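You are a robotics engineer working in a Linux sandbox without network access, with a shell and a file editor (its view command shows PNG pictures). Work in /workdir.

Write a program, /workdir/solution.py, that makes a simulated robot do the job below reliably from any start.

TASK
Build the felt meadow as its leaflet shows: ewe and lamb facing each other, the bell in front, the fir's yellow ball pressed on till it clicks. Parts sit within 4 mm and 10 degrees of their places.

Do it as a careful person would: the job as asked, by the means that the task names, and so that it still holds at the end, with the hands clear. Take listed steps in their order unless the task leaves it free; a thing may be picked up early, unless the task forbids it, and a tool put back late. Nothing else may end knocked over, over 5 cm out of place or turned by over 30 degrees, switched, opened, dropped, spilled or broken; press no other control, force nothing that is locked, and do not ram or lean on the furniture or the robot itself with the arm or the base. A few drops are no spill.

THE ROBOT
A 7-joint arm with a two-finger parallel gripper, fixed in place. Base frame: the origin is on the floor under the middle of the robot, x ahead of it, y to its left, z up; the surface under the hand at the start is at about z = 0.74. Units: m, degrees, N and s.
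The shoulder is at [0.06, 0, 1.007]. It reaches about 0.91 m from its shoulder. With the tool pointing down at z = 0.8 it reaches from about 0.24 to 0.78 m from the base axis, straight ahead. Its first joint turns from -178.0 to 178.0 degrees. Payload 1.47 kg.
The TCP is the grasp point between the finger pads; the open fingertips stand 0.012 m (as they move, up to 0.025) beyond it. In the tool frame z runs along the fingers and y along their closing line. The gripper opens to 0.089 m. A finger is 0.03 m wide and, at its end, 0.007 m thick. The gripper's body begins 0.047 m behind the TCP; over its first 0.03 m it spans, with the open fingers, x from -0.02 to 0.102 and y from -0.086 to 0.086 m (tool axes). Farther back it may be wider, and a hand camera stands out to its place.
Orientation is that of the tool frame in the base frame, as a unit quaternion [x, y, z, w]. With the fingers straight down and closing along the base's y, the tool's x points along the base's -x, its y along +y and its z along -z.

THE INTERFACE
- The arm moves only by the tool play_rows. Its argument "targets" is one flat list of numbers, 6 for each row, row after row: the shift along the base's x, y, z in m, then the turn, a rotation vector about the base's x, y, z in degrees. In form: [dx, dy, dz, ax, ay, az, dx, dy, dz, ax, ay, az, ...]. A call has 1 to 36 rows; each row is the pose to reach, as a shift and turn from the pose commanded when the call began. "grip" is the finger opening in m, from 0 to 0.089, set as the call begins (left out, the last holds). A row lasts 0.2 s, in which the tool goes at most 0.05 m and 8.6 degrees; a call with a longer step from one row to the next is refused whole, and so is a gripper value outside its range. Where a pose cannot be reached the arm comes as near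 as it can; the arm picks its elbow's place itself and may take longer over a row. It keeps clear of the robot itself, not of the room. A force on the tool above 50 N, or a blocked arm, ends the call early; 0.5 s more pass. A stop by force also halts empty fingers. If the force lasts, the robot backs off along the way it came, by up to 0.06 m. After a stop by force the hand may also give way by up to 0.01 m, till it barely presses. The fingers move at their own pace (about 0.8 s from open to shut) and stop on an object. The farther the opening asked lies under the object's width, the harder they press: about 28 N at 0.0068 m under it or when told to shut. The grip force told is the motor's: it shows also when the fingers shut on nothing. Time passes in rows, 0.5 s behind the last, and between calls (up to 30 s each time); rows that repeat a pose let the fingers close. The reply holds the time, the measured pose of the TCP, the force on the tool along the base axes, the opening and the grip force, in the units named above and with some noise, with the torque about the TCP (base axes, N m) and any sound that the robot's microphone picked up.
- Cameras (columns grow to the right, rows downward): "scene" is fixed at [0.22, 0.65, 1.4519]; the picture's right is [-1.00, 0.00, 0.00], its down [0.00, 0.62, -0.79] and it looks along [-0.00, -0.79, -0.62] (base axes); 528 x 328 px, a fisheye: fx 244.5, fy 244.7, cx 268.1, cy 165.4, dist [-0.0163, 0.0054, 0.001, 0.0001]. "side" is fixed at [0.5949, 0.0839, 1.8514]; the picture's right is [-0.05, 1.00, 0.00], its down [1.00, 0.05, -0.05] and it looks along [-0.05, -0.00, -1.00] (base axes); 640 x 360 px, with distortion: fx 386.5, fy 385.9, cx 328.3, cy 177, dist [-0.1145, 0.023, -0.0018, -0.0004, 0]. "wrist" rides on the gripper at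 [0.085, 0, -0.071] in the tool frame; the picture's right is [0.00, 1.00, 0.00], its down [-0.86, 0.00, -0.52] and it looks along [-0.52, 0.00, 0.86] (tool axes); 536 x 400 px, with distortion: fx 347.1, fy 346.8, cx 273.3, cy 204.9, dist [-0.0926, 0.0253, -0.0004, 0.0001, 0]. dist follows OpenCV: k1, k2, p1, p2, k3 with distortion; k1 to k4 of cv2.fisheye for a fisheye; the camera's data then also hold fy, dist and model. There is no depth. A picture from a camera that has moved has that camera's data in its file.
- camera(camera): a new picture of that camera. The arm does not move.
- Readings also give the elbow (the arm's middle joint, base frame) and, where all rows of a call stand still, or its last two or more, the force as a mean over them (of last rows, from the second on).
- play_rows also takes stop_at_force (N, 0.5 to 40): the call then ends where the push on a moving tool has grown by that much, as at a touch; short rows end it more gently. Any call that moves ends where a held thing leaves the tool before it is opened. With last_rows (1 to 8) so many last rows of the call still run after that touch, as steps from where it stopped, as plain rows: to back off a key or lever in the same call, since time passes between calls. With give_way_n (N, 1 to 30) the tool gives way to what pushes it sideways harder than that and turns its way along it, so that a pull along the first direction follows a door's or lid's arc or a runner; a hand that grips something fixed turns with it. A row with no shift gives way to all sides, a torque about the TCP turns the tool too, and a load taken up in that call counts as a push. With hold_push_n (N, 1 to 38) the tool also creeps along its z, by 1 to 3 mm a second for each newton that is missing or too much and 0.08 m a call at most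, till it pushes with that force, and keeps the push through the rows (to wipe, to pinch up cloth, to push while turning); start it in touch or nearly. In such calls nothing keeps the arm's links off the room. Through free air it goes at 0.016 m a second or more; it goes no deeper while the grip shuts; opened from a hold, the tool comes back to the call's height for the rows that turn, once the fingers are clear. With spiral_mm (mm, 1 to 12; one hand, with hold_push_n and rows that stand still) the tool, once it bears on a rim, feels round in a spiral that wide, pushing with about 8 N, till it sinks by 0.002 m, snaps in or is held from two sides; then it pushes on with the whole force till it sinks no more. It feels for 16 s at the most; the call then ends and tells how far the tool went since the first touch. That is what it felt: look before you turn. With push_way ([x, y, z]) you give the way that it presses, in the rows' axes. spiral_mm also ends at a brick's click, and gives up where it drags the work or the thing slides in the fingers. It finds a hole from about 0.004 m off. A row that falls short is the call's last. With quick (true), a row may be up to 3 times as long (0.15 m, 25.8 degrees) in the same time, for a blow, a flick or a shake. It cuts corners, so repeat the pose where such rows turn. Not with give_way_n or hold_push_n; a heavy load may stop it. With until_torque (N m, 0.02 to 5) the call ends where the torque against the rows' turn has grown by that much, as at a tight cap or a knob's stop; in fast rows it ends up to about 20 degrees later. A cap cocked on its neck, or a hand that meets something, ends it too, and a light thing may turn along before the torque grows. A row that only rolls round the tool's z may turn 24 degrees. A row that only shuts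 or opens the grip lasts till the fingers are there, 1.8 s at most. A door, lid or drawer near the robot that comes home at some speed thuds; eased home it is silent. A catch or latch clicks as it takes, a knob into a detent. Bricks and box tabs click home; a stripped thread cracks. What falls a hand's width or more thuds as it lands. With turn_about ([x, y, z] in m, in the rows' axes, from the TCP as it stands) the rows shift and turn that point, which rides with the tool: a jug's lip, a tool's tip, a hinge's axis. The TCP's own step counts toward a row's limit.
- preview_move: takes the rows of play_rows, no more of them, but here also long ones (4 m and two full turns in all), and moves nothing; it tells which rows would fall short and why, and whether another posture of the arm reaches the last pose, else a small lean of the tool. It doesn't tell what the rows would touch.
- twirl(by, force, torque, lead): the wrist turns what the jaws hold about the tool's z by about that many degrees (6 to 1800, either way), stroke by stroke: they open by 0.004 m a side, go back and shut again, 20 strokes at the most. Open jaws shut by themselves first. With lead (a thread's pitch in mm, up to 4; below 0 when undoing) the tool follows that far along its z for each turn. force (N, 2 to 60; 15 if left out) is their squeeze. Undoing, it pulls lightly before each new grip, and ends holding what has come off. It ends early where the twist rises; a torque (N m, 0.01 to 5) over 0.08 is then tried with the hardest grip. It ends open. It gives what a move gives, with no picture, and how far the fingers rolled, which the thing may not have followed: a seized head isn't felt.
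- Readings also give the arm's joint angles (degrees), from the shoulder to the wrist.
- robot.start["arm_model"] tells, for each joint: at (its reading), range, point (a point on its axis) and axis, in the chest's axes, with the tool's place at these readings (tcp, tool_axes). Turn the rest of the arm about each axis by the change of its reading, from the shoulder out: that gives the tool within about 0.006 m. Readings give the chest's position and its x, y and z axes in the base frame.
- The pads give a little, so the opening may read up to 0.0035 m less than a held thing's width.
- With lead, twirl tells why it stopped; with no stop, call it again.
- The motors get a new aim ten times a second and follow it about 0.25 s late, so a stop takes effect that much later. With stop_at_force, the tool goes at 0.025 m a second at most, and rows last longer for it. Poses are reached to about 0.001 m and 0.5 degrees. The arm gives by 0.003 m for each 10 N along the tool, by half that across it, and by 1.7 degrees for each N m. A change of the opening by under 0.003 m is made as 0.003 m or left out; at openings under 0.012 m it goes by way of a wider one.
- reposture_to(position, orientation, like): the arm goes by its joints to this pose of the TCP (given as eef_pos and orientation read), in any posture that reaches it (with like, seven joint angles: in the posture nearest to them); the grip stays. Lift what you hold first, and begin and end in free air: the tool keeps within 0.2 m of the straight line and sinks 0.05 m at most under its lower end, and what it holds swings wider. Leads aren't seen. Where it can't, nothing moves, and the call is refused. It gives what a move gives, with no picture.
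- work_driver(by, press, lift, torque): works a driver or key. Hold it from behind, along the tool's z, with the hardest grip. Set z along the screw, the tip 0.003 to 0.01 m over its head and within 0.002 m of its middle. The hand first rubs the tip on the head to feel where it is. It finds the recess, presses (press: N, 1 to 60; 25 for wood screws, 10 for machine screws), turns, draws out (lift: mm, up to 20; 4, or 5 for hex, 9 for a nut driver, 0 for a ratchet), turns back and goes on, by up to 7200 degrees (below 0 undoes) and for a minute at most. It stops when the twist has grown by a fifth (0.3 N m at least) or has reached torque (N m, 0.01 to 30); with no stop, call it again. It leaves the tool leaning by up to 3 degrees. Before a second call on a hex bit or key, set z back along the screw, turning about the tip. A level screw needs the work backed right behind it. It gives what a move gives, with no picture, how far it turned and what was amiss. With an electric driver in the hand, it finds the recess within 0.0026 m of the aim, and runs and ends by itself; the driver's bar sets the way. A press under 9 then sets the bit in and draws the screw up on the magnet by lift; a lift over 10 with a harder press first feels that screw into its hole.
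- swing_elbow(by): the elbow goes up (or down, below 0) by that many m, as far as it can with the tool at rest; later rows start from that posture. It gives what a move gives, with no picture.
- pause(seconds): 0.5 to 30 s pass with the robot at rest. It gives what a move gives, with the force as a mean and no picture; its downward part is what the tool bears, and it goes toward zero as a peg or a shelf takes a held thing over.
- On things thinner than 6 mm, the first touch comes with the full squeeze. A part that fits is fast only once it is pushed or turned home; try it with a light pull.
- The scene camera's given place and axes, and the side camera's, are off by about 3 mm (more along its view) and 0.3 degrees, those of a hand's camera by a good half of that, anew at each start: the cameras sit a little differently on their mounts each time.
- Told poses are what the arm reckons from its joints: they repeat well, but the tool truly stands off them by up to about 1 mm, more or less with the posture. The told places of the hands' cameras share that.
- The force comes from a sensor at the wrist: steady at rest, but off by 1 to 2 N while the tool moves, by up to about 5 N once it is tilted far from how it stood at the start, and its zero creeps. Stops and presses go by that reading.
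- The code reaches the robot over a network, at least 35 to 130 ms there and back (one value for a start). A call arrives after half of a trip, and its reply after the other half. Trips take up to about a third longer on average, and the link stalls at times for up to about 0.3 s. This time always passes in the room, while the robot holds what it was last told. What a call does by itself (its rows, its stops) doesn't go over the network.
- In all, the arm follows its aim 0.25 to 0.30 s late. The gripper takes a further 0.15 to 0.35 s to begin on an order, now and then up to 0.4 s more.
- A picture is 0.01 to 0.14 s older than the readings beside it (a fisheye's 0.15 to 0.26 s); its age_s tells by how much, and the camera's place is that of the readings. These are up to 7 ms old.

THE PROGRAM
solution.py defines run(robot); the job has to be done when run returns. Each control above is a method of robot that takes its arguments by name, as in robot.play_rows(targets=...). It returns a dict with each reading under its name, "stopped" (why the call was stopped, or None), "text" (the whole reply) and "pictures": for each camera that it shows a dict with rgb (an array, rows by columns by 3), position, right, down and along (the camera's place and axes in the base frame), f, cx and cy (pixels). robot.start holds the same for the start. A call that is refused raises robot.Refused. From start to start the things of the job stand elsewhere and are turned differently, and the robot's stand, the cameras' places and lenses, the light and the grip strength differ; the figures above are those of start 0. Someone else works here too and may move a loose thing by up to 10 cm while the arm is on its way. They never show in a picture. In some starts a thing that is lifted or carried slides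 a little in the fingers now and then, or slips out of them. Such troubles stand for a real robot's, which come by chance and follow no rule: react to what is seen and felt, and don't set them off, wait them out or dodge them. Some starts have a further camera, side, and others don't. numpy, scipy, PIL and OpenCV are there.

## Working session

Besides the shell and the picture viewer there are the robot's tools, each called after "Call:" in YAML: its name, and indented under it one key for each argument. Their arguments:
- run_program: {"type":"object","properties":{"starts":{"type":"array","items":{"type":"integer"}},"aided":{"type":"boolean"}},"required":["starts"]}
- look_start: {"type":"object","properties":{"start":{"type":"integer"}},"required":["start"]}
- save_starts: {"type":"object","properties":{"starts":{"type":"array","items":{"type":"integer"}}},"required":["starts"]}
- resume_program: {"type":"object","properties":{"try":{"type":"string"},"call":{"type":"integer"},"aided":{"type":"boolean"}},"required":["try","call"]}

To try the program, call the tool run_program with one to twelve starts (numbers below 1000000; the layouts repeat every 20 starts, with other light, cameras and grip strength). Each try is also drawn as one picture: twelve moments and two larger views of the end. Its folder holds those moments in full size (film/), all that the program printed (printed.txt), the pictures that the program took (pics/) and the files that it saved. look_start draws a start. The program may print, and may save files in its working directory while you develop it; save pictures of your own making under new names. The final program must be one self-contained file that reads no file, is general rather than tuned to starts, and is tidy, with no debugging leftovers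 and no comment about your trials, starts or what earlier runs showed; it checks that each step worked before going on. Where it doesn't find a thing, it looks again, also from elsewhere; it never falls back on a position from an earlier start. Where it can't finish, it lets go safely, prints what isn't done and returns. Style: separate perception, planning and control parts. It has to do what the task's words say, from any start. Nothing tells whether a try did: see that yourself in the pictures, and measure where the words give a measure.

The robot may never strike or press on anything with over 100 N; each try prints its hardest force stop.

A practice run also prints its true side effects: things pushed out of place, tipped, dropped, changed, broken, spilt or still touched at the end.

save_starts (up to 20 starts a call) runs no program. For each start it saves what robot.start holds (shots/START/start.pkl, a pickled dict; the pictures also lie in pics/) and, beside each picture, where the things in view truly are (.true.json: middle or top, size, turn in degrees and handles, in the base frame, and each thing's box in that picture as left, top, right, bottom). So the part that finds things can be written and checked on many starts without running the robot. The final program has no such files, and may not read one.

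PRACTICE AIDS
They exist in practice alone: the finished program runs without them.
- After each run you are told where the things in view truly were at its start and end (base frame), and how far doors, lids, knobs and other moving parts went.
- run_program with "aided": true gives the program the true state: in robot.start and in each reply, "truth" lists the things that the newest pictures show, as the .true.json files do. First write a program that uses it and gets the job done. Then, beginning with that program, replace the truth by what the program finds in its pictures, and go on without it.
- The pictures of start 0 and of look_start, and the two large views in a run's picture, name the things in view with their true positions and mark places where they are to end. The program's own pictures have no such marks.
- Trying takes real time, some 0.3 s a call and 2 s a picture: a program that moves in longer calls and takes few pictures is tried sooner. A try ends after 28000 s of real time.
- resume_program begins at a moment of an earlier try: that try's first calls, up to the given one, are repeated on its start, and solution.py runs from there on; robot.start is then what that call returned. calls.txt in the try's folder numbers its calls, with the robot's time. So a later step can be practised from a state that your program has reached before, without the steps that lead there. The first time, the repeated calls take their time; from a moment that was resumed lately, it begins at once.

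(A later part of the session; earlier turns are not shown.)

View /workdir/tmp/end70_0.png

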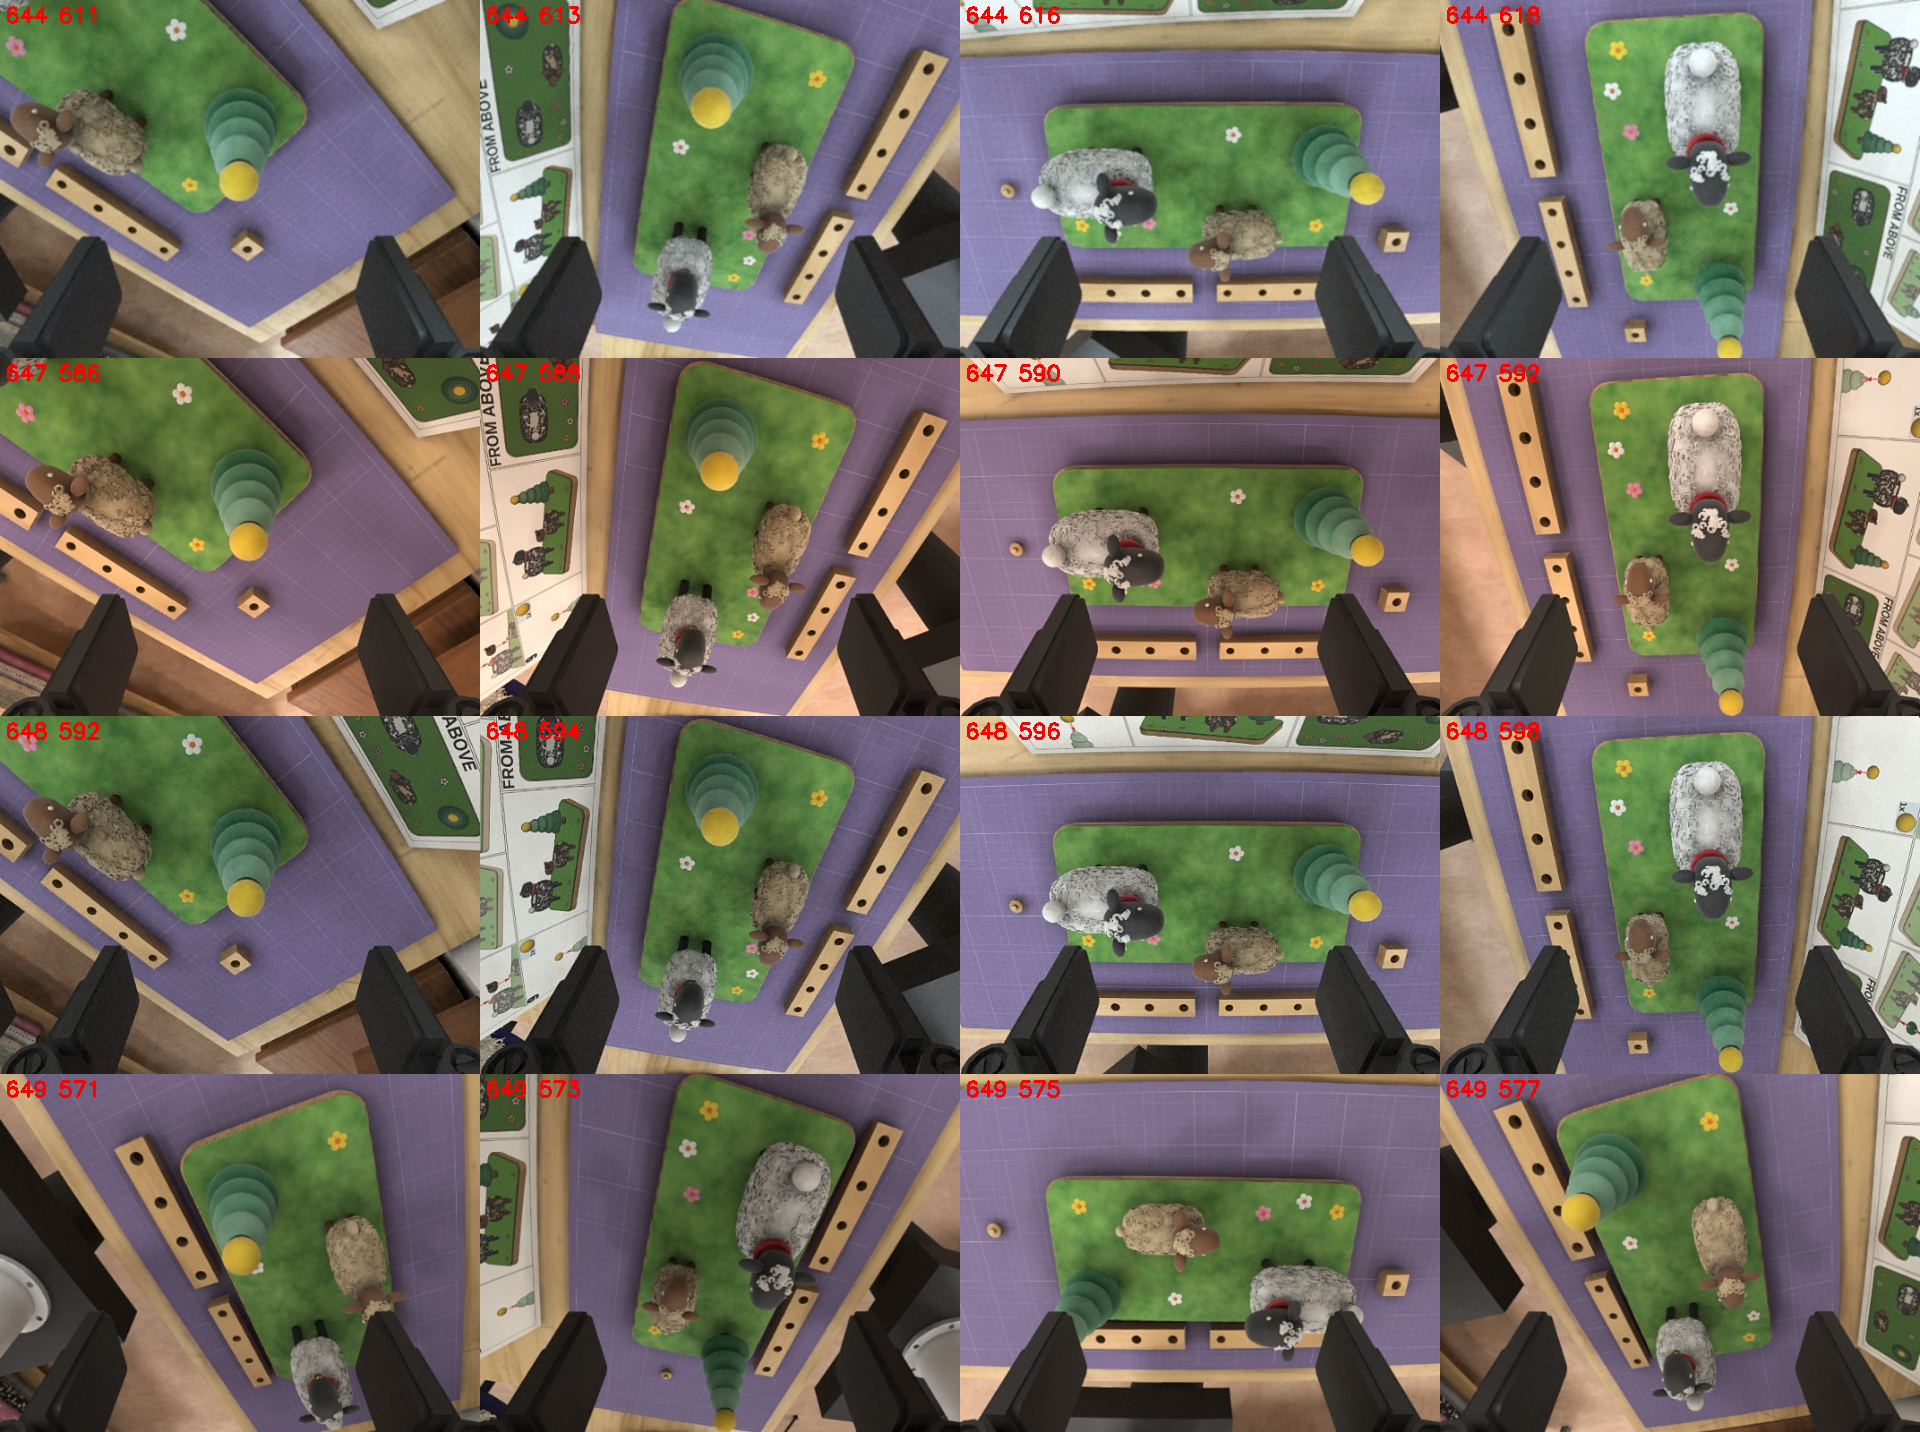

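View /workdir/tmp/end70_1.png

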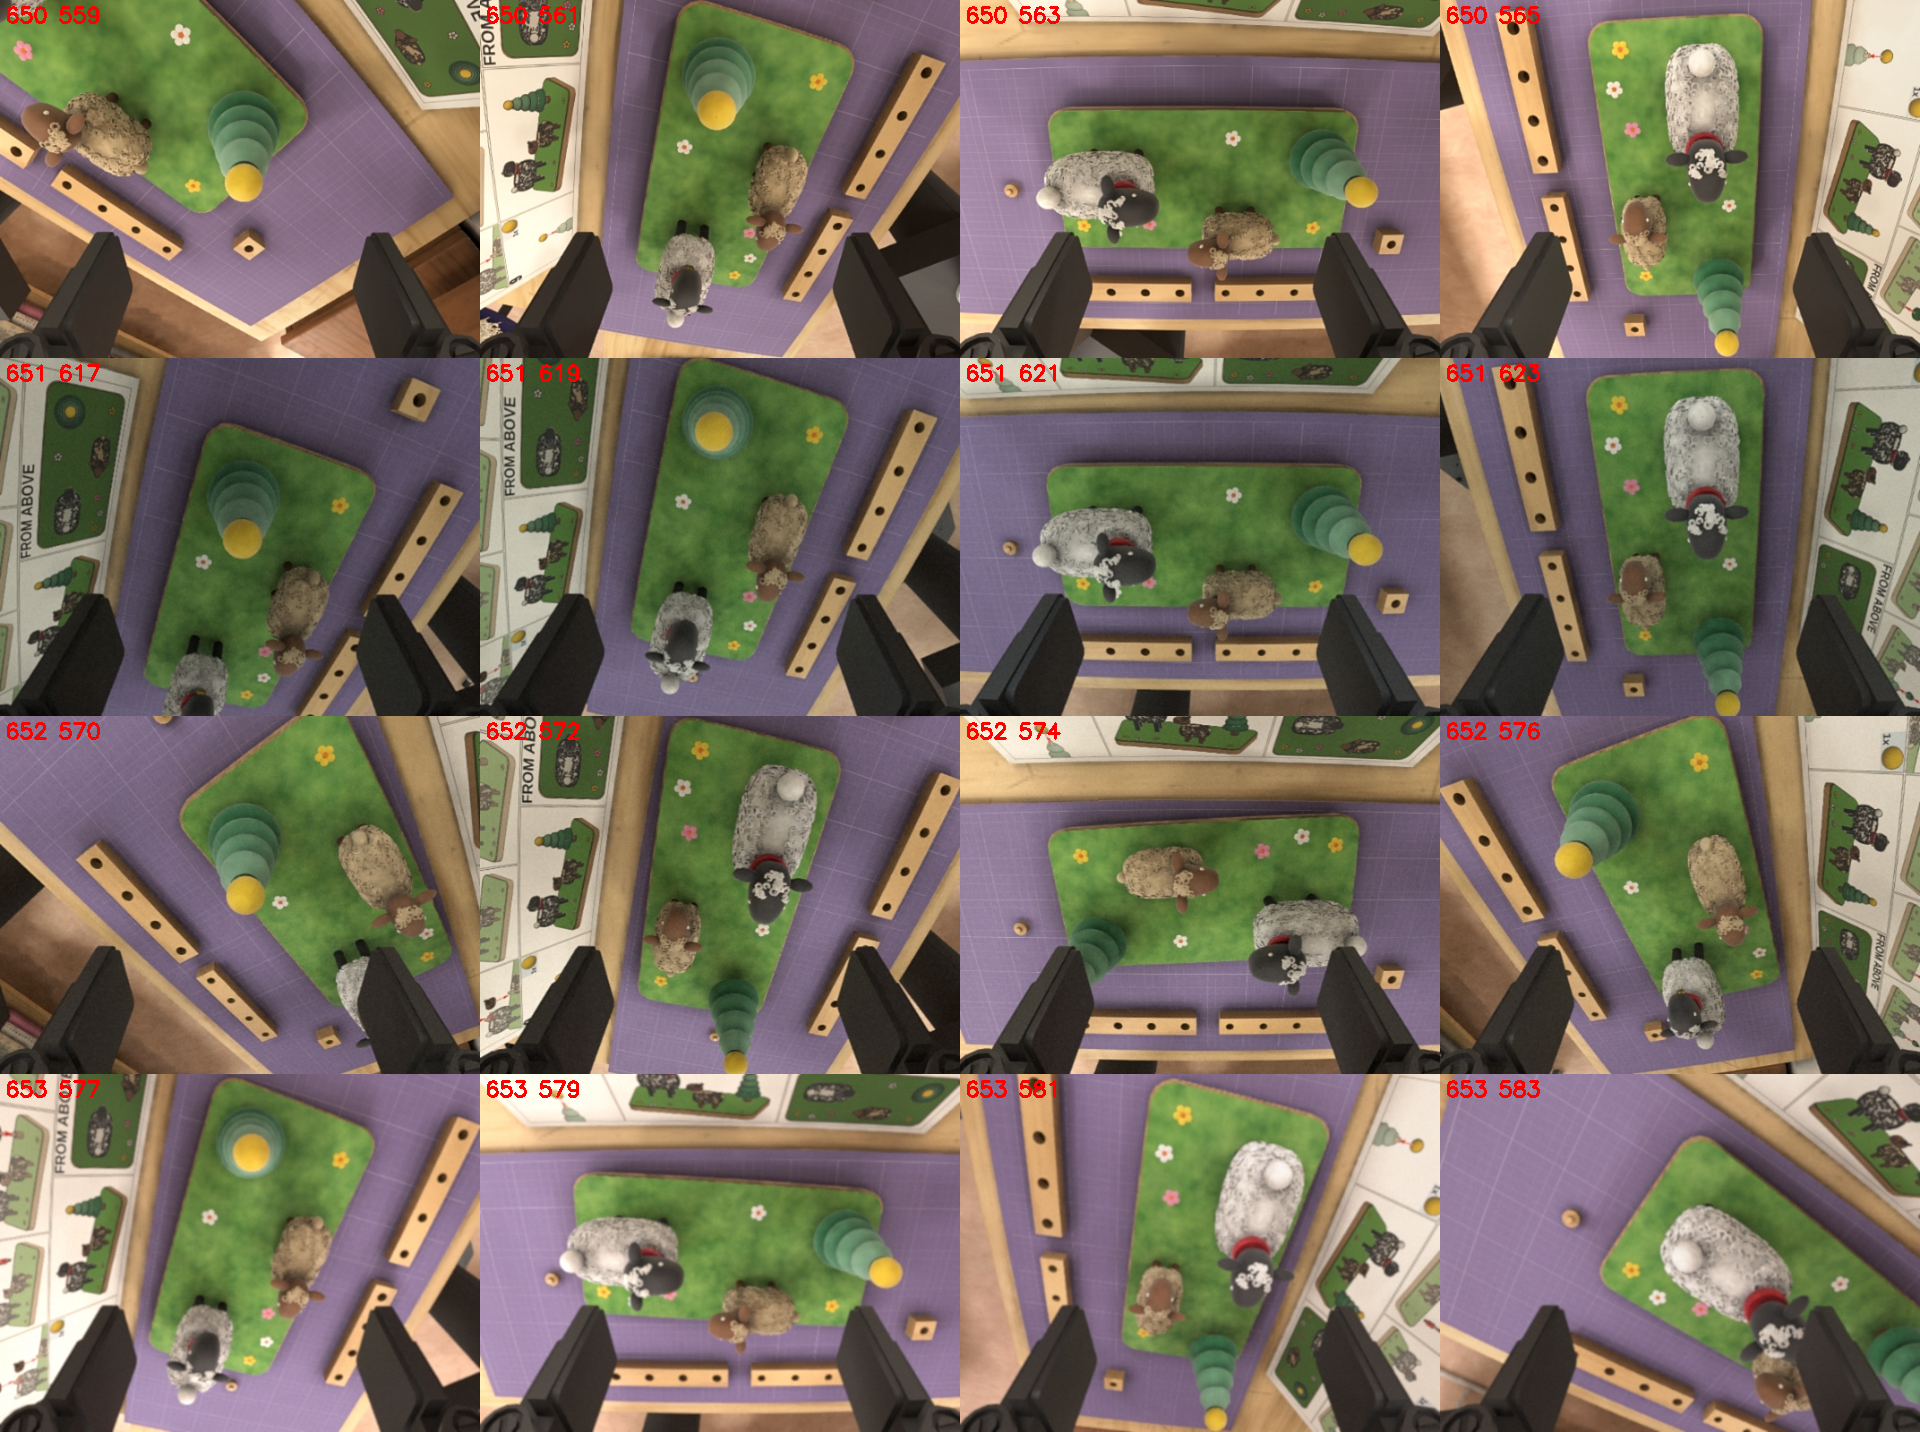

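View /workdir/tmp/end70_2.png

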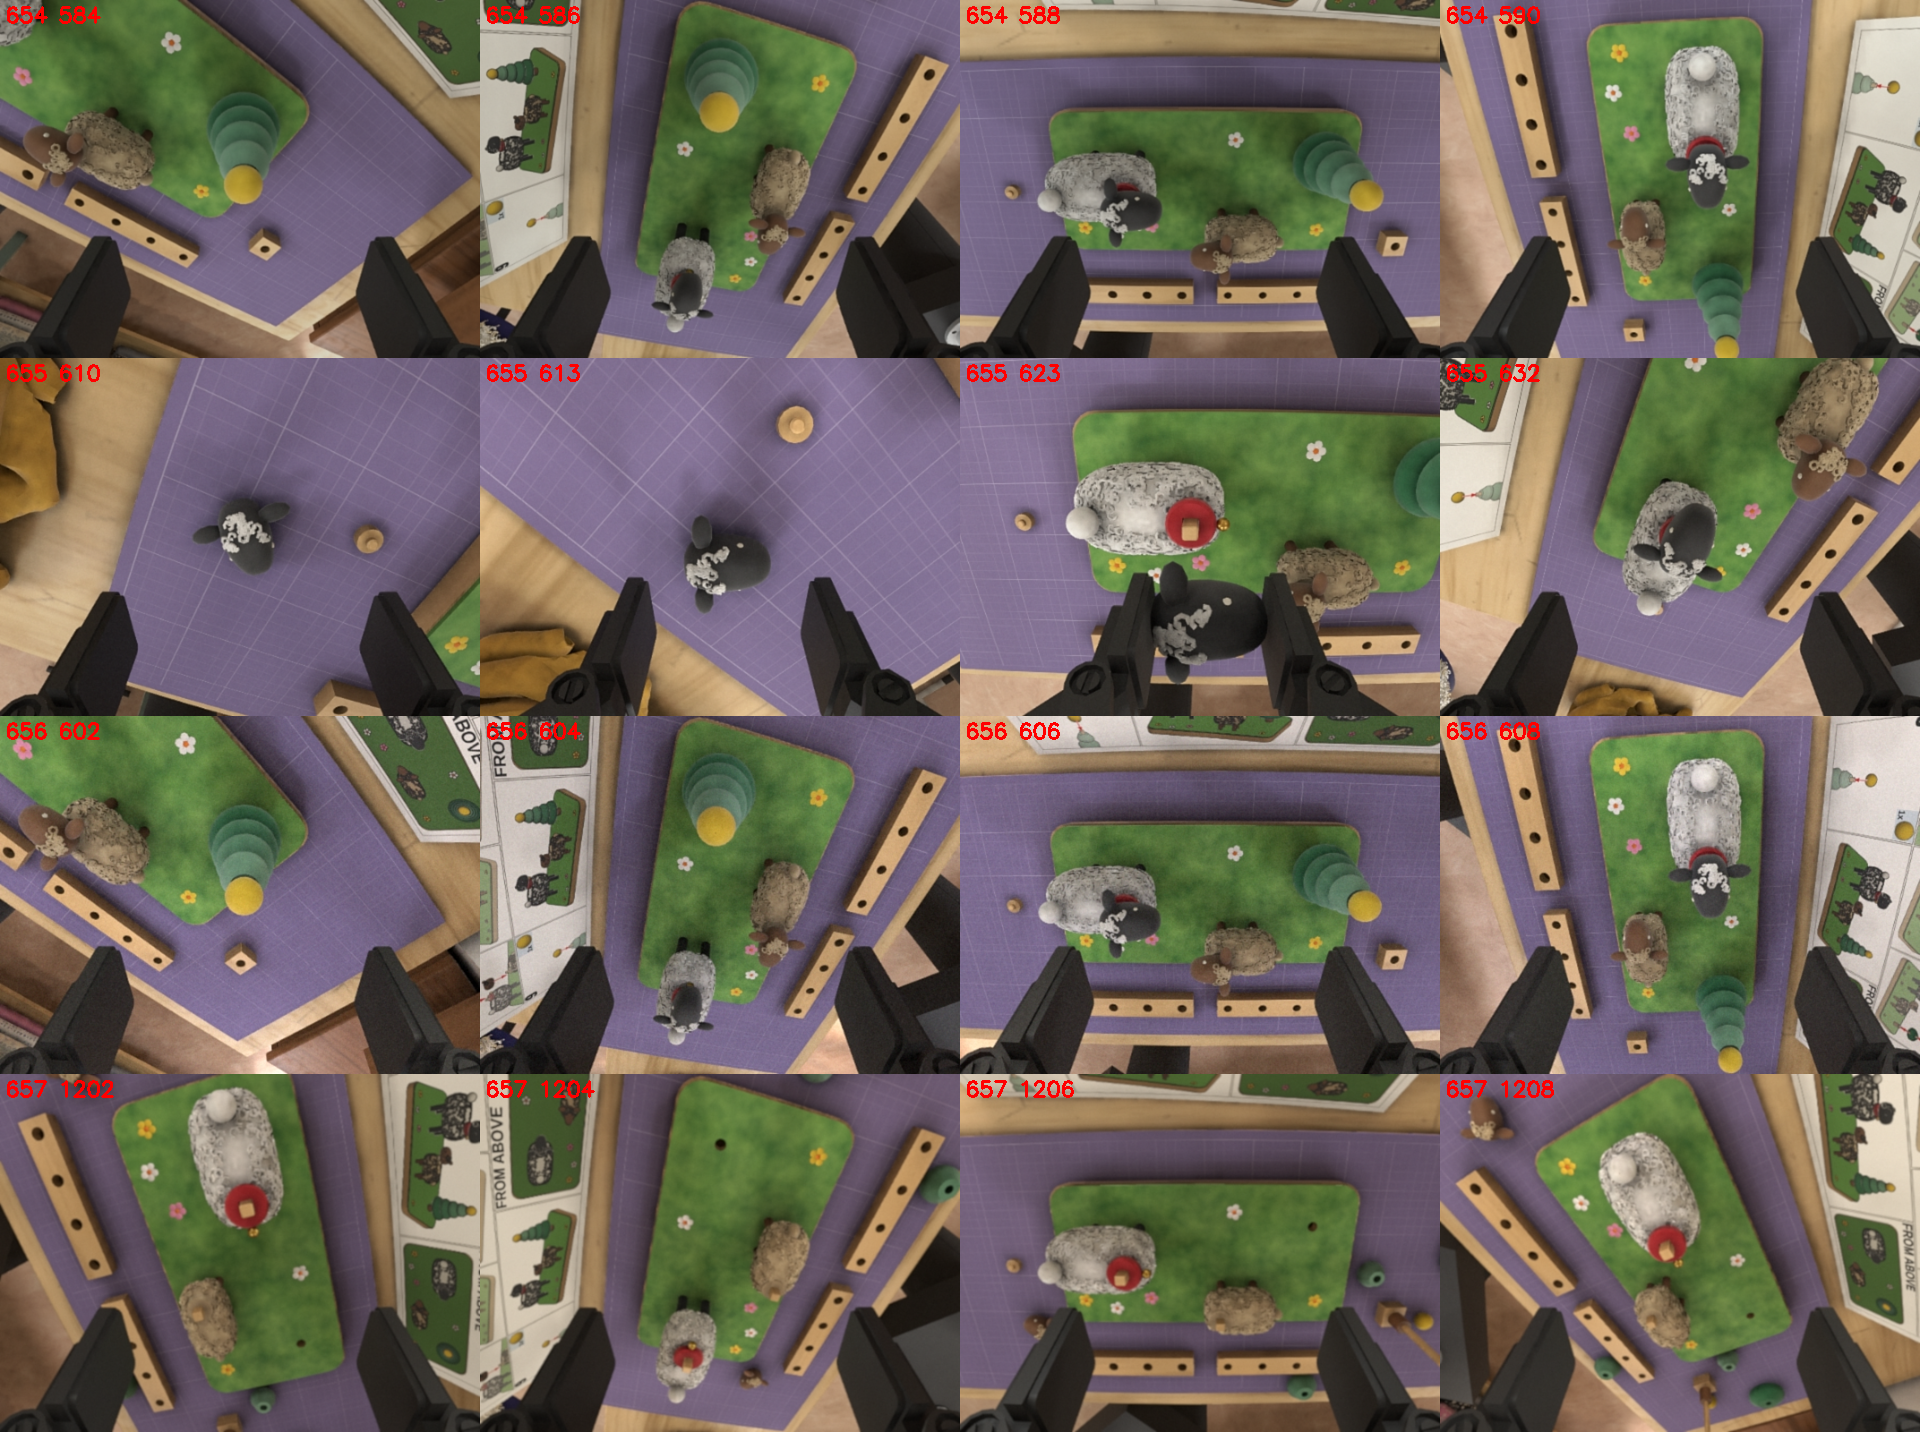

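```bash
cd /workdir; cat runs/070_start655/printed.txt; ls runs/070_start655/pics/*_wrist.png | sed 's/.*\///' | sort -n | tail -22 | tr '\n' ' '; echo; sed -n '575,640p' runs/070_start655/calls.txt | cut -c1-220; grep -n -i "click\|thud" runs/070_start6*/calls.txt | cut -c1-200 | head -40
```

```text
Trouble with the ewe's head: the ewe's head does not sit in its place
The meadow is built.
515_wrist.png 518_wrist.png 534_wrist.png 548_wrist.png 566_wrist.png 568_wrist.png 570_wrist.png 572_wrist.png 574_wrist.png 576_wrist.png 578_wrist.png 581_wrist.png 583_wrist.png 585_wrist.png 588_wrist.png 590_wrist.png 592_wrist.png 595_wrist.png 610_wrist.png 613_wrist.png 623_wrist.png 632_wrist.png 
575 978.3 s play_rows
576 978.4 s camera
577 980.1 s play_rows
```

View /workdir/runs/070_start655/film.png

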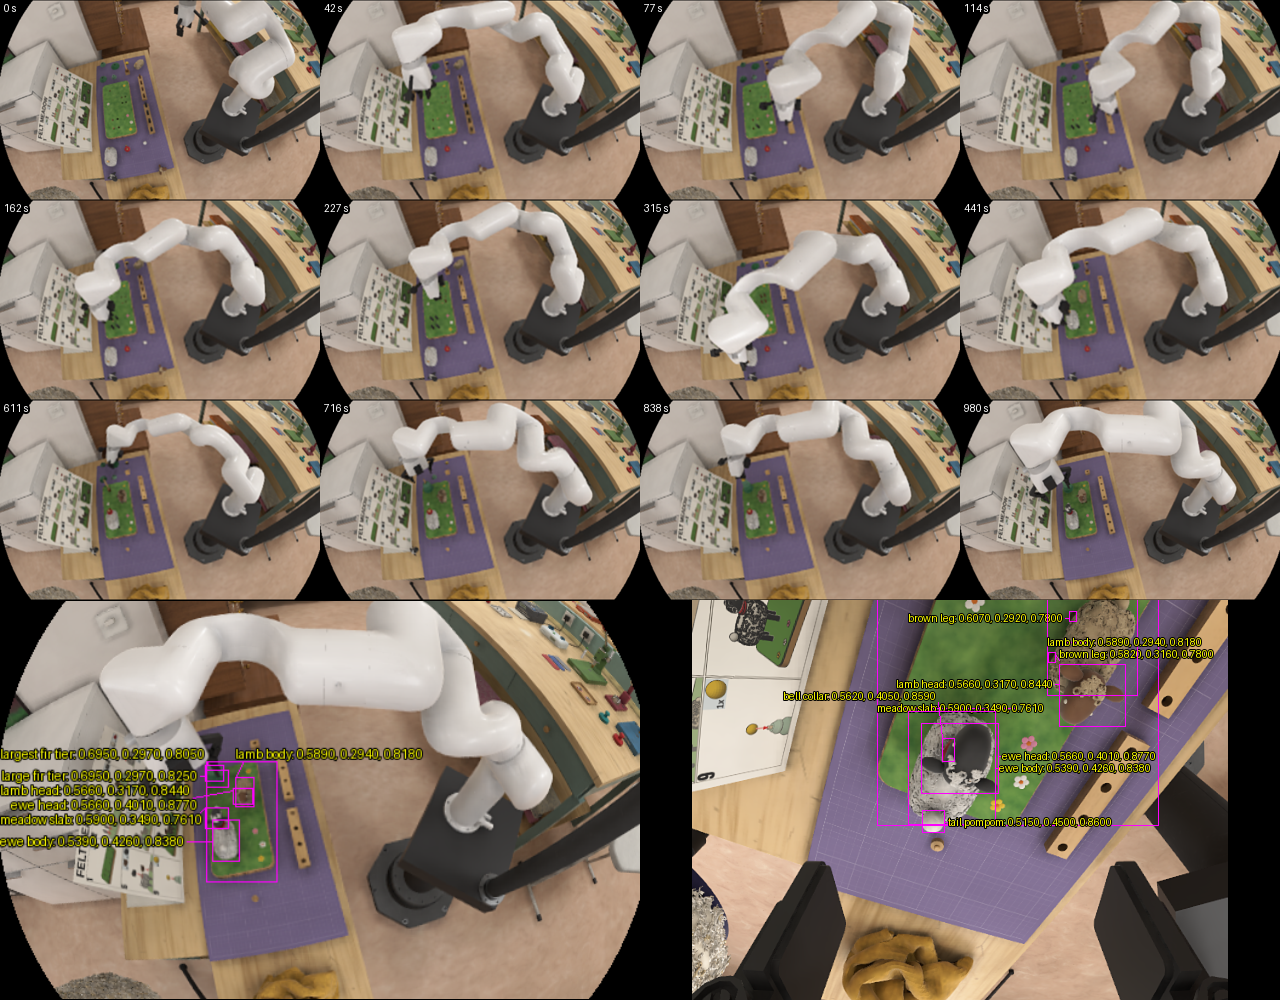

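```bash
cd /workdir; cat src/50_job.py
```

```text
# ---------------------------------------------------------------------------------------------
# The job: survey the bench, then put each part in its seat in the leaflet's order.
# ---------------------------------------------------------------------------------------------

TRIES = 20                      # for each seat
PROBES = 8                      # touches on the rim of a hole before the hand looks again


class Job:
    def __init__(self, robot):
        self.arm, self.scene = Arm(robot), Scene()
        self.held = self.hold = None        # the part in the hand, posed in the tool frame, and how it is held
        self.done = set()                   # the seats that have been checked
        self.tries, self.failures = Counter(), Counter()

    # Moving and looking

    @property
    def load(self):
        """The corners of what the hand holds, in the tool frame."""
        return carry(self.held.pose, self.held.part.corners) if self.held else np.zeros((0, 3))

    @property
    def ahead(self):
        """The yaw with which the camera looks across the board toward the robot's side."""
        return heading(-self.scene.board.pose[:3, 1])

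    def go(self, goal, opening=None):
        """Takes the hand and its load to a pose; the fingers close in free air before, and open after."""
        arm, space = self.arm, Space(self.scene.relief())
        change = 0 if opening is None else opening - arm.opening
        if change < -3:
            lack = 8 - min(space.headroom(arm.aim[None], size)[0][0] for size in (arm.opening, opening))
            if lack > 0:
                arm.slide(UP * min(lack, 160), 30)
            arm.grip(opening)
        if arm.wound_up:
            with suppress(Trouble):
                self.unwind(space)
        try:
            arm.travel(plan_route(space, arm.state, goal, arm.opening, self.load))
        except Short:
            self.unwind(space)
            arm.travel(plan_route(space, arm.state, goal, arm.opening, self.load))
        if change > 3:
            arm.grip(opening)

    def unwind(self, space):
        """The arm picks its postures itself and can wind itself up; it is set right high over the board."""
        arm = self.arm
        with suppress(Short):
            arm.travel(plan_route(space, arm.state, home_pose(self.scene.board), arm.opening, self.load))
        postures = plan_unwinding(space, arm.model, arm.joints, arm.opening, self.load)
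        for joints in () if arm.reposture(postures[-1]) else postures:
            arm.reposture(joints)
        if arm.wound_up:
            raise Trouble("the arm does not unwind")

    def look(self):
        return View(self.arm.picture(), self.arm.pose, self.arm.opening, self.scene.tone, self.scene.mount)

    def look_at(self, target, yaws, dip, distance):
        tool = plan_view(Space(self.scene.relief()), target, np.array(yaws), dip, distance, self.load)
        self.go(tool, None if self.held else WIDEST)
        view = self.look()
        if self.held:
            view.clear &= ~view.shadow([carry(view.tool, self.load)], 5)
        return view

    def look_again(self, target, views):
        """Adds a close view of a point from a side that none of these views has."""
        taken = np.array([heading(-view.tool[:3, 0]) for view in views] or [heading(-self.arm.aim[:3, 0])])
        apart = 65 if len(taken) == 1 else 125
        yaws = np.r_[taken + apart, taken - apart]
        fresh = [yaw for yaw in yaws if abs(wrap(yaw - taken)).min() > 0.7 * apart]
        views.append(self.look_at(target, fresh or yaws, 58, 175))

    # The survey

    def find_board(self):
        """Looks down from high up, in a fan round the robot, till the whole board has been seen."""
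        arm, scene, views = self.arm, self.scene, []
        arm.slide(UP * max(1100 - arm.aim[2, 3], 1), ROW_SHIFT)
        for bearing in (20, 50, -10, -40, -70, -10, 50, 80, 110, 50):
            target = SHOULDER * (1, 1, 0) + turn(UP, bearing) @ (490, 0, MAT_TOP)
            arm.travel(arm.line(view_pose(target, bearing + 180, 92, 570), ROW_SHIFT), WIDEST)
            picture = arm.picture()
            scene.tone = board_tone(picture["rgb"]) if scene.tone is None else scene.tone
            if scene.tone is not None:
                views.append(View(picture, arm.pose, arm.opening, scene.tone, scene.mount))
            for first in range(len(views)):
                found = rectangle(views[first:], "mat", MAT_TOP)
                if found and abs(np.array(found[1]) - np.ptp(BOARD.corners, axis=0)[:2]).max() < 20:
                    facing = 180 * (carry(inverse(found[0]), SHOULDER)[1] > 0)
                    return scene.lay_out(Thing(BOARD, found[0] @ pose((0, 0, TABLE_TOP - MAT_TOP), turn(UP, facing))))
        raise Trouble("the board is not to be seen")

    def scan(self, aside, height):
        """Pictures of the whole board from above."""
        spots = [carry(self.scene.board.pose, (x, -10, MAT_TOP - TABLE_TOP)) for x in (-340, -170, 0, 170, 320)]
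        if gap(pose(spots[-1]), self.arm.pose) < gap(pose(spots[0]), self.arm.pose):
            spots.reverse()
        return [self.look_at(spot, [self.ahead + aside], 90, height) for spot in spots]

    def round_the_slab(self, dip, distance):
        """Pictures of the slab from three sides."""
        middle = raised(self.scene.slab.pose, SLAB_HEIGHT)[:3, 3]
        return [self.look_at(middle, [self.ahead + aside], dip + more, distance) for aside, more in ((-75, 0), (0, 12), (75, 0))]

    def survey(self):
        """Measures the camera's mount, the board and the slab; gives the pictures."""
        scene = self.scene
        for aside in (0, 40, -40):
            views = self.scan(aside, 380)
            if scene.slab is None:
                scene.mount = calibrate(views)
            board, slab = flat_thing(BOARD, views, TABLE_TOP), flat_thing(SLAB, views, MAT_TOP, scene.slab)
            if board and slab:
                break
        else:
            raise Trouble("the slab is not to be seen")
        if scene.slab:
            scene.move(scene.slab, slab.pose)
        scene.lay_out(board, slab)
        close = self.round_the_slab(70, 300)
        scene.move(slab, refine(slab, close, scene.things, (2, 2, 0.01, 0.01, 0.01, 1), (4, 3, 2)).pose)
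        return views + close

    def search(self, seat):
        """The loose part for a seat, or None if it turns out to sit there.
        A missing part is looked for where it last was, and then everywhere."""
        scene, part = self.scene, seat.part
        if scene.lacks(part) and part in scene.last_seen:
            spot = np.r_[scene.last_seen.pop(part)[:2], MAT_TOP]
            near_seat = np.linalg.norm((spot - (scene.base(seat).pose @ seat.at)[:3, 3])[:2]) < 30
            if near_seat and self.inspect(seat) is not None:
                return None
            scene.spot(part, [self.look_at(spot, [heading(SHOULDER - spot) + aside], 78, 290) for aside in (-50, 50)])
        for aside, height in ((0, 330), (60, 300), (-60, 300)):
            if not scene.loose(part) or scene.lacks(part) and not aside:
                scene.spot(part, self.scan(aside, height))
        if scene.loose(part):
            return scene.loose(part)[0]
        scene.mistaken.clear()
        if self.inspect(seat) is None:
            raise Trouble(f"the {part.name} is not to be seen")
        return None

    # Taking a part

    def choose(self, thing, seat, variety):
        """A grasp, and where to park the part unless it can go straight to its seat."""
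        direct = seat_target(seat, self.scene.base(seat))
        grasp, target = plan_transfer(Space(self.scene.relief(thing)), thing, direct, self.arm.state[3], variety)
        return grasp, None if target is direct else target

    def hover(self, thing, grasp, above):
        """Brings the open fingers over a thing."""
        top = carry(thing.pose, thing.part.corners)[:, 2].max()
        self.go(within_reach(raised(grasp.tool, above + max(top - grasp.tool[2, 3], 0))), grasp.opening)

    def approach(self, thing, seat, variety):
        """Measures a thing from the side and from right above, and from more sides while there is doubt.
        A ball is seen from low down all round, since its hole may point any way."""
        scene, views = self.scene, []
        grasp, parking = self.choose(thing, seat, variety)
        if not (grasp and scene.on_stand(thing)):
            yaw = heading(-grasp.tool[:3, 0] if grasp else SHOULDER - thing.middle)
            views.append(self.look_at(thing.middle, [yaw + 70, yaw - 70], 62, 170))
            scene.update(thing, views)
            grasp, parking = self.choose(thing, seat, variety)
        for aside in (-120, -40, 40, 120) if thing.part in BALLS else ():
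            views.append(self.look_at(thing.middle, [heading(SHOULDER - thing.middle) + aside], 45, 170))
        for look in range(3):
            if grasp and look == 0:
                self.hover(thing, grasp, 45)
                views.append(self.look())
            else:
                self.look_again(thing.middle, views)
            sure = scene.update(thing, views)
            grasp, parking = self.choose(thing, seat, variety)
            if sure and grasp:
                break
        return grasp, parking

    def sweep(self, thing, variety):
        """Nudges a thing that is hemmed in toward the open."""
        arm = self.arm
        tool, shift = plan_sweep(Space(self.scene.relief(thing)), thing, variety)
        self.go(within_reach(raised(tool, 45)), 0)
        if arm.feel(tool, 3):
            arm.slide(UP * 1.5)
        arm.feel(shifted(arm.aim, shift), 6)
        thing.pose = shifted(thing.pose, (arm.pose - tool)[:3, 3] * (0.6, 0.6, 0))
        arm.slide(UP * 25)

    def take(self, thing, grasp):
        arm, hold = self.arm, grasp.hold
        self.hover(thing, grasp, 30)
        if arm.feel(raised(grasp.tool, 25), 4) or arm.feel(raised(grasp.tool, 3), 4):
            raise Trouble(f"the fingers met something at the {thing.part.name}")
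        arm.settle(raised(grasp.tool, 3))
        lying = thing.part in RODS and thing.tilt > 45      # a rod that lies is gripped from as low as can be
        if arm.feel(raised(grasp.tool, -2.5 * lying), 3, 1.5):
            arm.slide(UP * 0.7)
        (arm.pinch if hold.shut else arm.grip)(hold.shut)
        if not arm.holds(hold):
            arm.grip(grasp.opening)
            raise Trouble(f"the grip on the {thing.part.name} is not as planned")
        held = inverse(arm.pose) @ grasp.tool @ grasp.held
        held[1, 3] -= carry(held, hold.at)[1]
        self.scene.forget(thing)
        self.held, self.hold, arm.clicked = Thing(thing.part, held), hold, False
        arm.slide(UP * 18, 6)

    # Putting it down

    def placing(self, target, stickiness):
        space = Space(self.scene.relief())
        return plan_placing(space, self.held.pose, self.hold.width, target, self.arm.state[3], stickiness)

    def release(self, opening):
        thing = Thing(self.held.part, self.arm.pose @ self.held.pose)
        self.arm.grip(opening)
        self.held = None
        self.scene.things.append(thing)
        return thing

    def park(self, targets):
        """Sets down what the hand holds on a free spot."""
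        arm = self.arm
        placing = next(filter(None, (self.placing(target, 200) for target in targets)), None)
        if placing is None:
            raise Trouble(f"there is no way to set the {self.held.part.name} down")
        tool = raised(placing.goal @ inverse(self.held.pose), placing.short)
        self.go(raised(tool, 20))
        arm.feel(raised(tool, 0 if placing.short else -3), 3, 2.5)
        self.release(placing.opening)
        arm.slide(UP * 20)

    def sight(self, seat):
        """Hovers over a seat and measures both it and the part in the hand; tells whether the seat is there."""
        arm, scene, held = self.arm, self.scene, self.held
        base = scene.base(seat)
        placing = self.placing(seat_target(seat, base), 200)
        if placing is None:
            raise Trouble(f"the {held.part.name} does not reach its seat as it is held")
        mouth = carry(base.pose @ seat.at, np.add(seat.mouth, UP * seat.depth))
        hover = raised(placing.goal @ inverse(held.pose), seat.depth + 35)
        self.go(within_reach(sighting(hover, self.load, mouth)))
        if not arm.holds(self.hold):
            raise Trouble(f"the {held.part.name} is not in the hand as planned")
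        view = self.look()
        fitted = scene.fit_held(Thing(held.part, arm.pose @ held.pose), self.hold, view)
        held.pose = inverse(arm.pose) @ fitted.pose
        return scene.fit_base(seat, view, fitted)

    def line_up(self, entry, axis):
        """Brings the part in the hand to just above its seat."""
        arm = self.arm
        if arm.feel(within_reach(shifted(entry, axis * 15)), 5):
            raise Trouble(f"something is in the way of the {self.held.part.name}")
        if not arm.feel(shifted(entry, axis * 4), 4):
            arm.settle(shifted(entry, axis * 4))

    def ease_on(self, seat, placing):
        """Lowers the lightly held ball over the trunk, step by step; tells whether it met nothing.
        A leaning trunk gives way only toward upright, so the ball is aimed a little to that side."""
        arm, axis = self.arm, self.scene.base(seat).pose[:3, 2]
        entry = shifted(placing.goal @ inverse(self.held.pose), axis * seat.depth - 0.3 * TRUNK.height * axis * (1, 1, 0))
        self.line_up(entry, axis)
        idle = arm.rest()
        for depth in np.minimum((1, 2, 3, 4, 5.5, 8), seat.depth - placing.short):
            if (arm.rest(shifted(entry, -axis * depth)) - idle) @ axis > 0.6:
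                arm.slide(axis * (15 + depth), 5)
                return False
        return True

    def insert(self, seat, placing):
        """Lowers the part into its seat, and feels for the hole if it sits on the rim; tells whether it went in."""
        arm, axis = self.arm, self.scene.base(seat).pose[:3, 2]
        start = entry = shifted(placing.goal @ inverse(self.held.pose), axis * seat.depth)
        short = max(placing.short, 2 * (seat.part in TIERS))       # a tier slides home by itself
        mouth, travel = carry(self.held.pose, seat.mouth), seat.depth - short
        touches, lags = [], []
        self.line_up(entry, axis)
        for _ in range(PROBES):
            for force in (3, 6):
                arm.feel(shifted(start, -axis * (travel + (0 if short else 6))), force, 2)
                off = carry(arm.pose, mouth) - carry(entry, mouth)
                sunk = -off @ axis
                if sunk > travel - 1.5:
                    break
            if sunk > seat.enough:
                return True
            if sunk < -2.5 and not touches:     # the part hangs lower in the fingers than it seemed to
                self.held.pose = shifted(self.held.pose, sunk * axis @ arm.pose[:3, :3])
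                break
            touches.append([*(off + axis * sunk)[:2], sunk])
            lags.append(touches[-1][:2] - (start - entry)[:2, 3])
            start = shifted(entry, [*next_probe(touches) - np.mean(lags, axis=0), 0])
            lifted = shifted(arm.aim, axis * max(2.5 + sunk, 2.5))
            arm.play(arm.line(lifted, 4) + [lifted] + 2 * [shifted(start, axis * max(2.5, 2.5 - sunk))])
        arm.slide(axis * 12)
        return False

    def put(self, seat):
        for _ in range(3):
            if not self.sight(seat):
                self.survey()
                if not self.sight(seat):
                    bearer = LEGS.get(seat.part, seat.base).name
                    self.done -= {other for other in SEATS if other.part.name == bearer}
                    raise Trouble(f"the {bearer} is not where it was")
            placing = self.placing(seat_target(seat, self.scene.base(seat)), 10)
            if placing and (self.ease_on if seat.part is BALL else self.insert)(seat, placing):
                self.scene.seated[seat] = self.release(placing.opening)
                return self.arm.slide(UP * 20)
        raise Trouble(f"the {seat.part.name} does not go in")

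    # Checking and pressing home

    def inspect(self, seat):
        """How much too high a part stands in its seat, seen from up to three sides; None if it is not there."""
        views, middle = [], carry(self.scene.base(seat).pose @ seat.at, seat.part.middle)
        for _ in range(3):
            self.look_again(middle, views)
            high = self.scene.fit_seated(seat, views)
            if high is not None and high < 2.8:
                break
        return high

    def press(self, seat, most):
        """Presses a part down with the shut fingertips, till it clicks or the force is this much."""
        arm, thing = self.arm, self.scene.seated[seat]
        axis = self.scene.base(seat).pose[:3, 2]
        top = carry(thing.pose, np.add(seat.mouth, UP * thing.part.height))
        rots = np.array([hand_turn(heading(SHOULDER - top) + aside, lean) for aside, lean in product((0, -40, 40), range(0, -21, -4))])
        tools = pose(top - rots[..., 2] * fingertip(0), rots)
        tool = tools[reach_costs(tools, 10).argmin()]
        self.go(within_reach(raised(tool, 25)), 0)
        arm.feel(raised(tool, 4), 4)
        arm.settle(raised(tool, 4))
        idle, clicked = arm.force, arm.clicked
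        arm.feel(shifted(tool, -axis * 14), 3, 1.5)
        for _ in range(30):
            off = tool[:3, 3] - arm.pose[:3, 3]
            if arm.clicked > clicked or (arm.force - idle) @ axis > most or off @ axis > 16:
                break
            arm.play(2 * [shifted(arm.aim, 0.7 * (off - axis * (off @ axis)) - 1.6 * axis)])
        arm.play([shifted(arm.aim, axis * rise) for rise in (8, 16, 24)])
        arm.aim = arm.pose

    def confirm(self, seat):
        """Checks that a part sits in its seat, and presses it home if it has to be."""
        for presses in range(4):
            high = self.inspect(seat)
            if high is None or seat.part in TIERS and high > 6:
                break
            silent = seat.part is BALL and not self.arm.clicked and presses < 2
            if not silent and (high < 2.8 or seat.part in TIERS or presses > 1 and high < 3.8):
                self.scene.mistaken.clear()
                return self.done.add(seat)
            self.press(seat, 42 if seat.part is BALL else 8)
        self.scene.forget(self.scene.seated[seat])
        raise Trouble(f"the {seat.part.name} does not sit in its place")

    def review(self):
        """Looks the whole meadow over; seats that seem amiss have to be checked again."""
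        views = self.round_the_slab(58, 330)
        for seat in SEATS:
            if seat not in self.missing() and seat.part not in (*RODS, *TIERS):
                high = self.scene.fit_seated(seat, views)
                if high is None or high > 3.5:
                    self.done.discard(seat)

    # The whole

    def step(self, seat, variety):
        """Takes a part to its seat and checks it there, or only sets it down so that it can be gripped anew."""
        thing = None if seat in self.scene.seated else self.search(seat)
        if thing:
            try:
                grasp, parking = self.approach(thing, seat, variety)
            except OutOfSight:
                self.scene.dismiss(thing)
                raise
            if grasp is None:
                self.sweep(thing, variety)
                raise Trouble(f"there was no way to grip the {thing.part.name}")
            self.take(thing, grasp)
            if parking:
                return self.park([parking])
            self.put(seat)
        self.confirm(seat)

    def free_the_hand(self):
        """After a trouble: backs off, and sets down what the hand still holds."""
        arm = self.arm
        for last_resort in (False, False, True):
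            with suppress(Trouble):
                if self.held and not arm.keeps(self.hold):
                    self.scene.last_seen[self.held.part], self.held = arm.pose[:3, 3], None
                if self.held and last_resort:
                    arm.feel(raised(arm.aim, TABLE_TOP - arm.aim[2, 3]), 3)
                    self.release(min(self.hold.width + 10, WIDEST))
                arm.slide(UP * 25)
                if self.held:
                    thing = Thing(self.held.part, arm.pose @ self.held.pose)
                    self.park(parking_target(self.scene.relief(), thing, tilt) for tilt in TILTS)
                return

    def persist(self, action):
        """Does something that only looks, with up to three tries."""
        for _ in range(2):
            try:
                return action()
            except Trouble as trouble:
                print(f"Trouble while looking: {trouble}")
                self.free_the_hand()
        return action()

    def missing(self):
        self.done &= set(self.scene.seated)
        return [seat for seat in SEATS if seat not in self.done]

    def work_on(self, seat):
        """One go at a seat. When much goes wrong, the whole bench is looked over anew."""
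        self.tries[seat] += 1
        if self.tries[seat] > TRIES:
            raise Trouble(f"the {seat.part.name} could not be put in its place")
        try:
            self.step(seat, self.failures[seat] + self.tries[seat] // 4)
        except Trouble as trouble:
            print(f"Trouble with the {seat.part.name}: {trouble}")
            self.failures[seat] += 1
            self.free_the_hand()
            if self.failures[seat] % 4 == 0:
                self.scene.take_stock(self.persist(self.survey))
                self.persist(self.review)

    def build(self):
        self.persist(self.find_board)
        self.scene.take_stock(self.persist(self.survey))
        for review in (True, False):
            while self.missing():
                self.work_on(self.missing()[0])
            if review:
                self.persist(self.review)
        self.arm.slide(UP * 60, 30)


def run(robot):
    job = Job(robot)
    try:
        job.build()
    except Trouble as trouble:
        print(f"Stopped: {trouble}")
    missing = [seat.part.name for seat in job.missing()]
    print("Not done: " + ", ".join(missing) if missing else "The meadow is built.")
```

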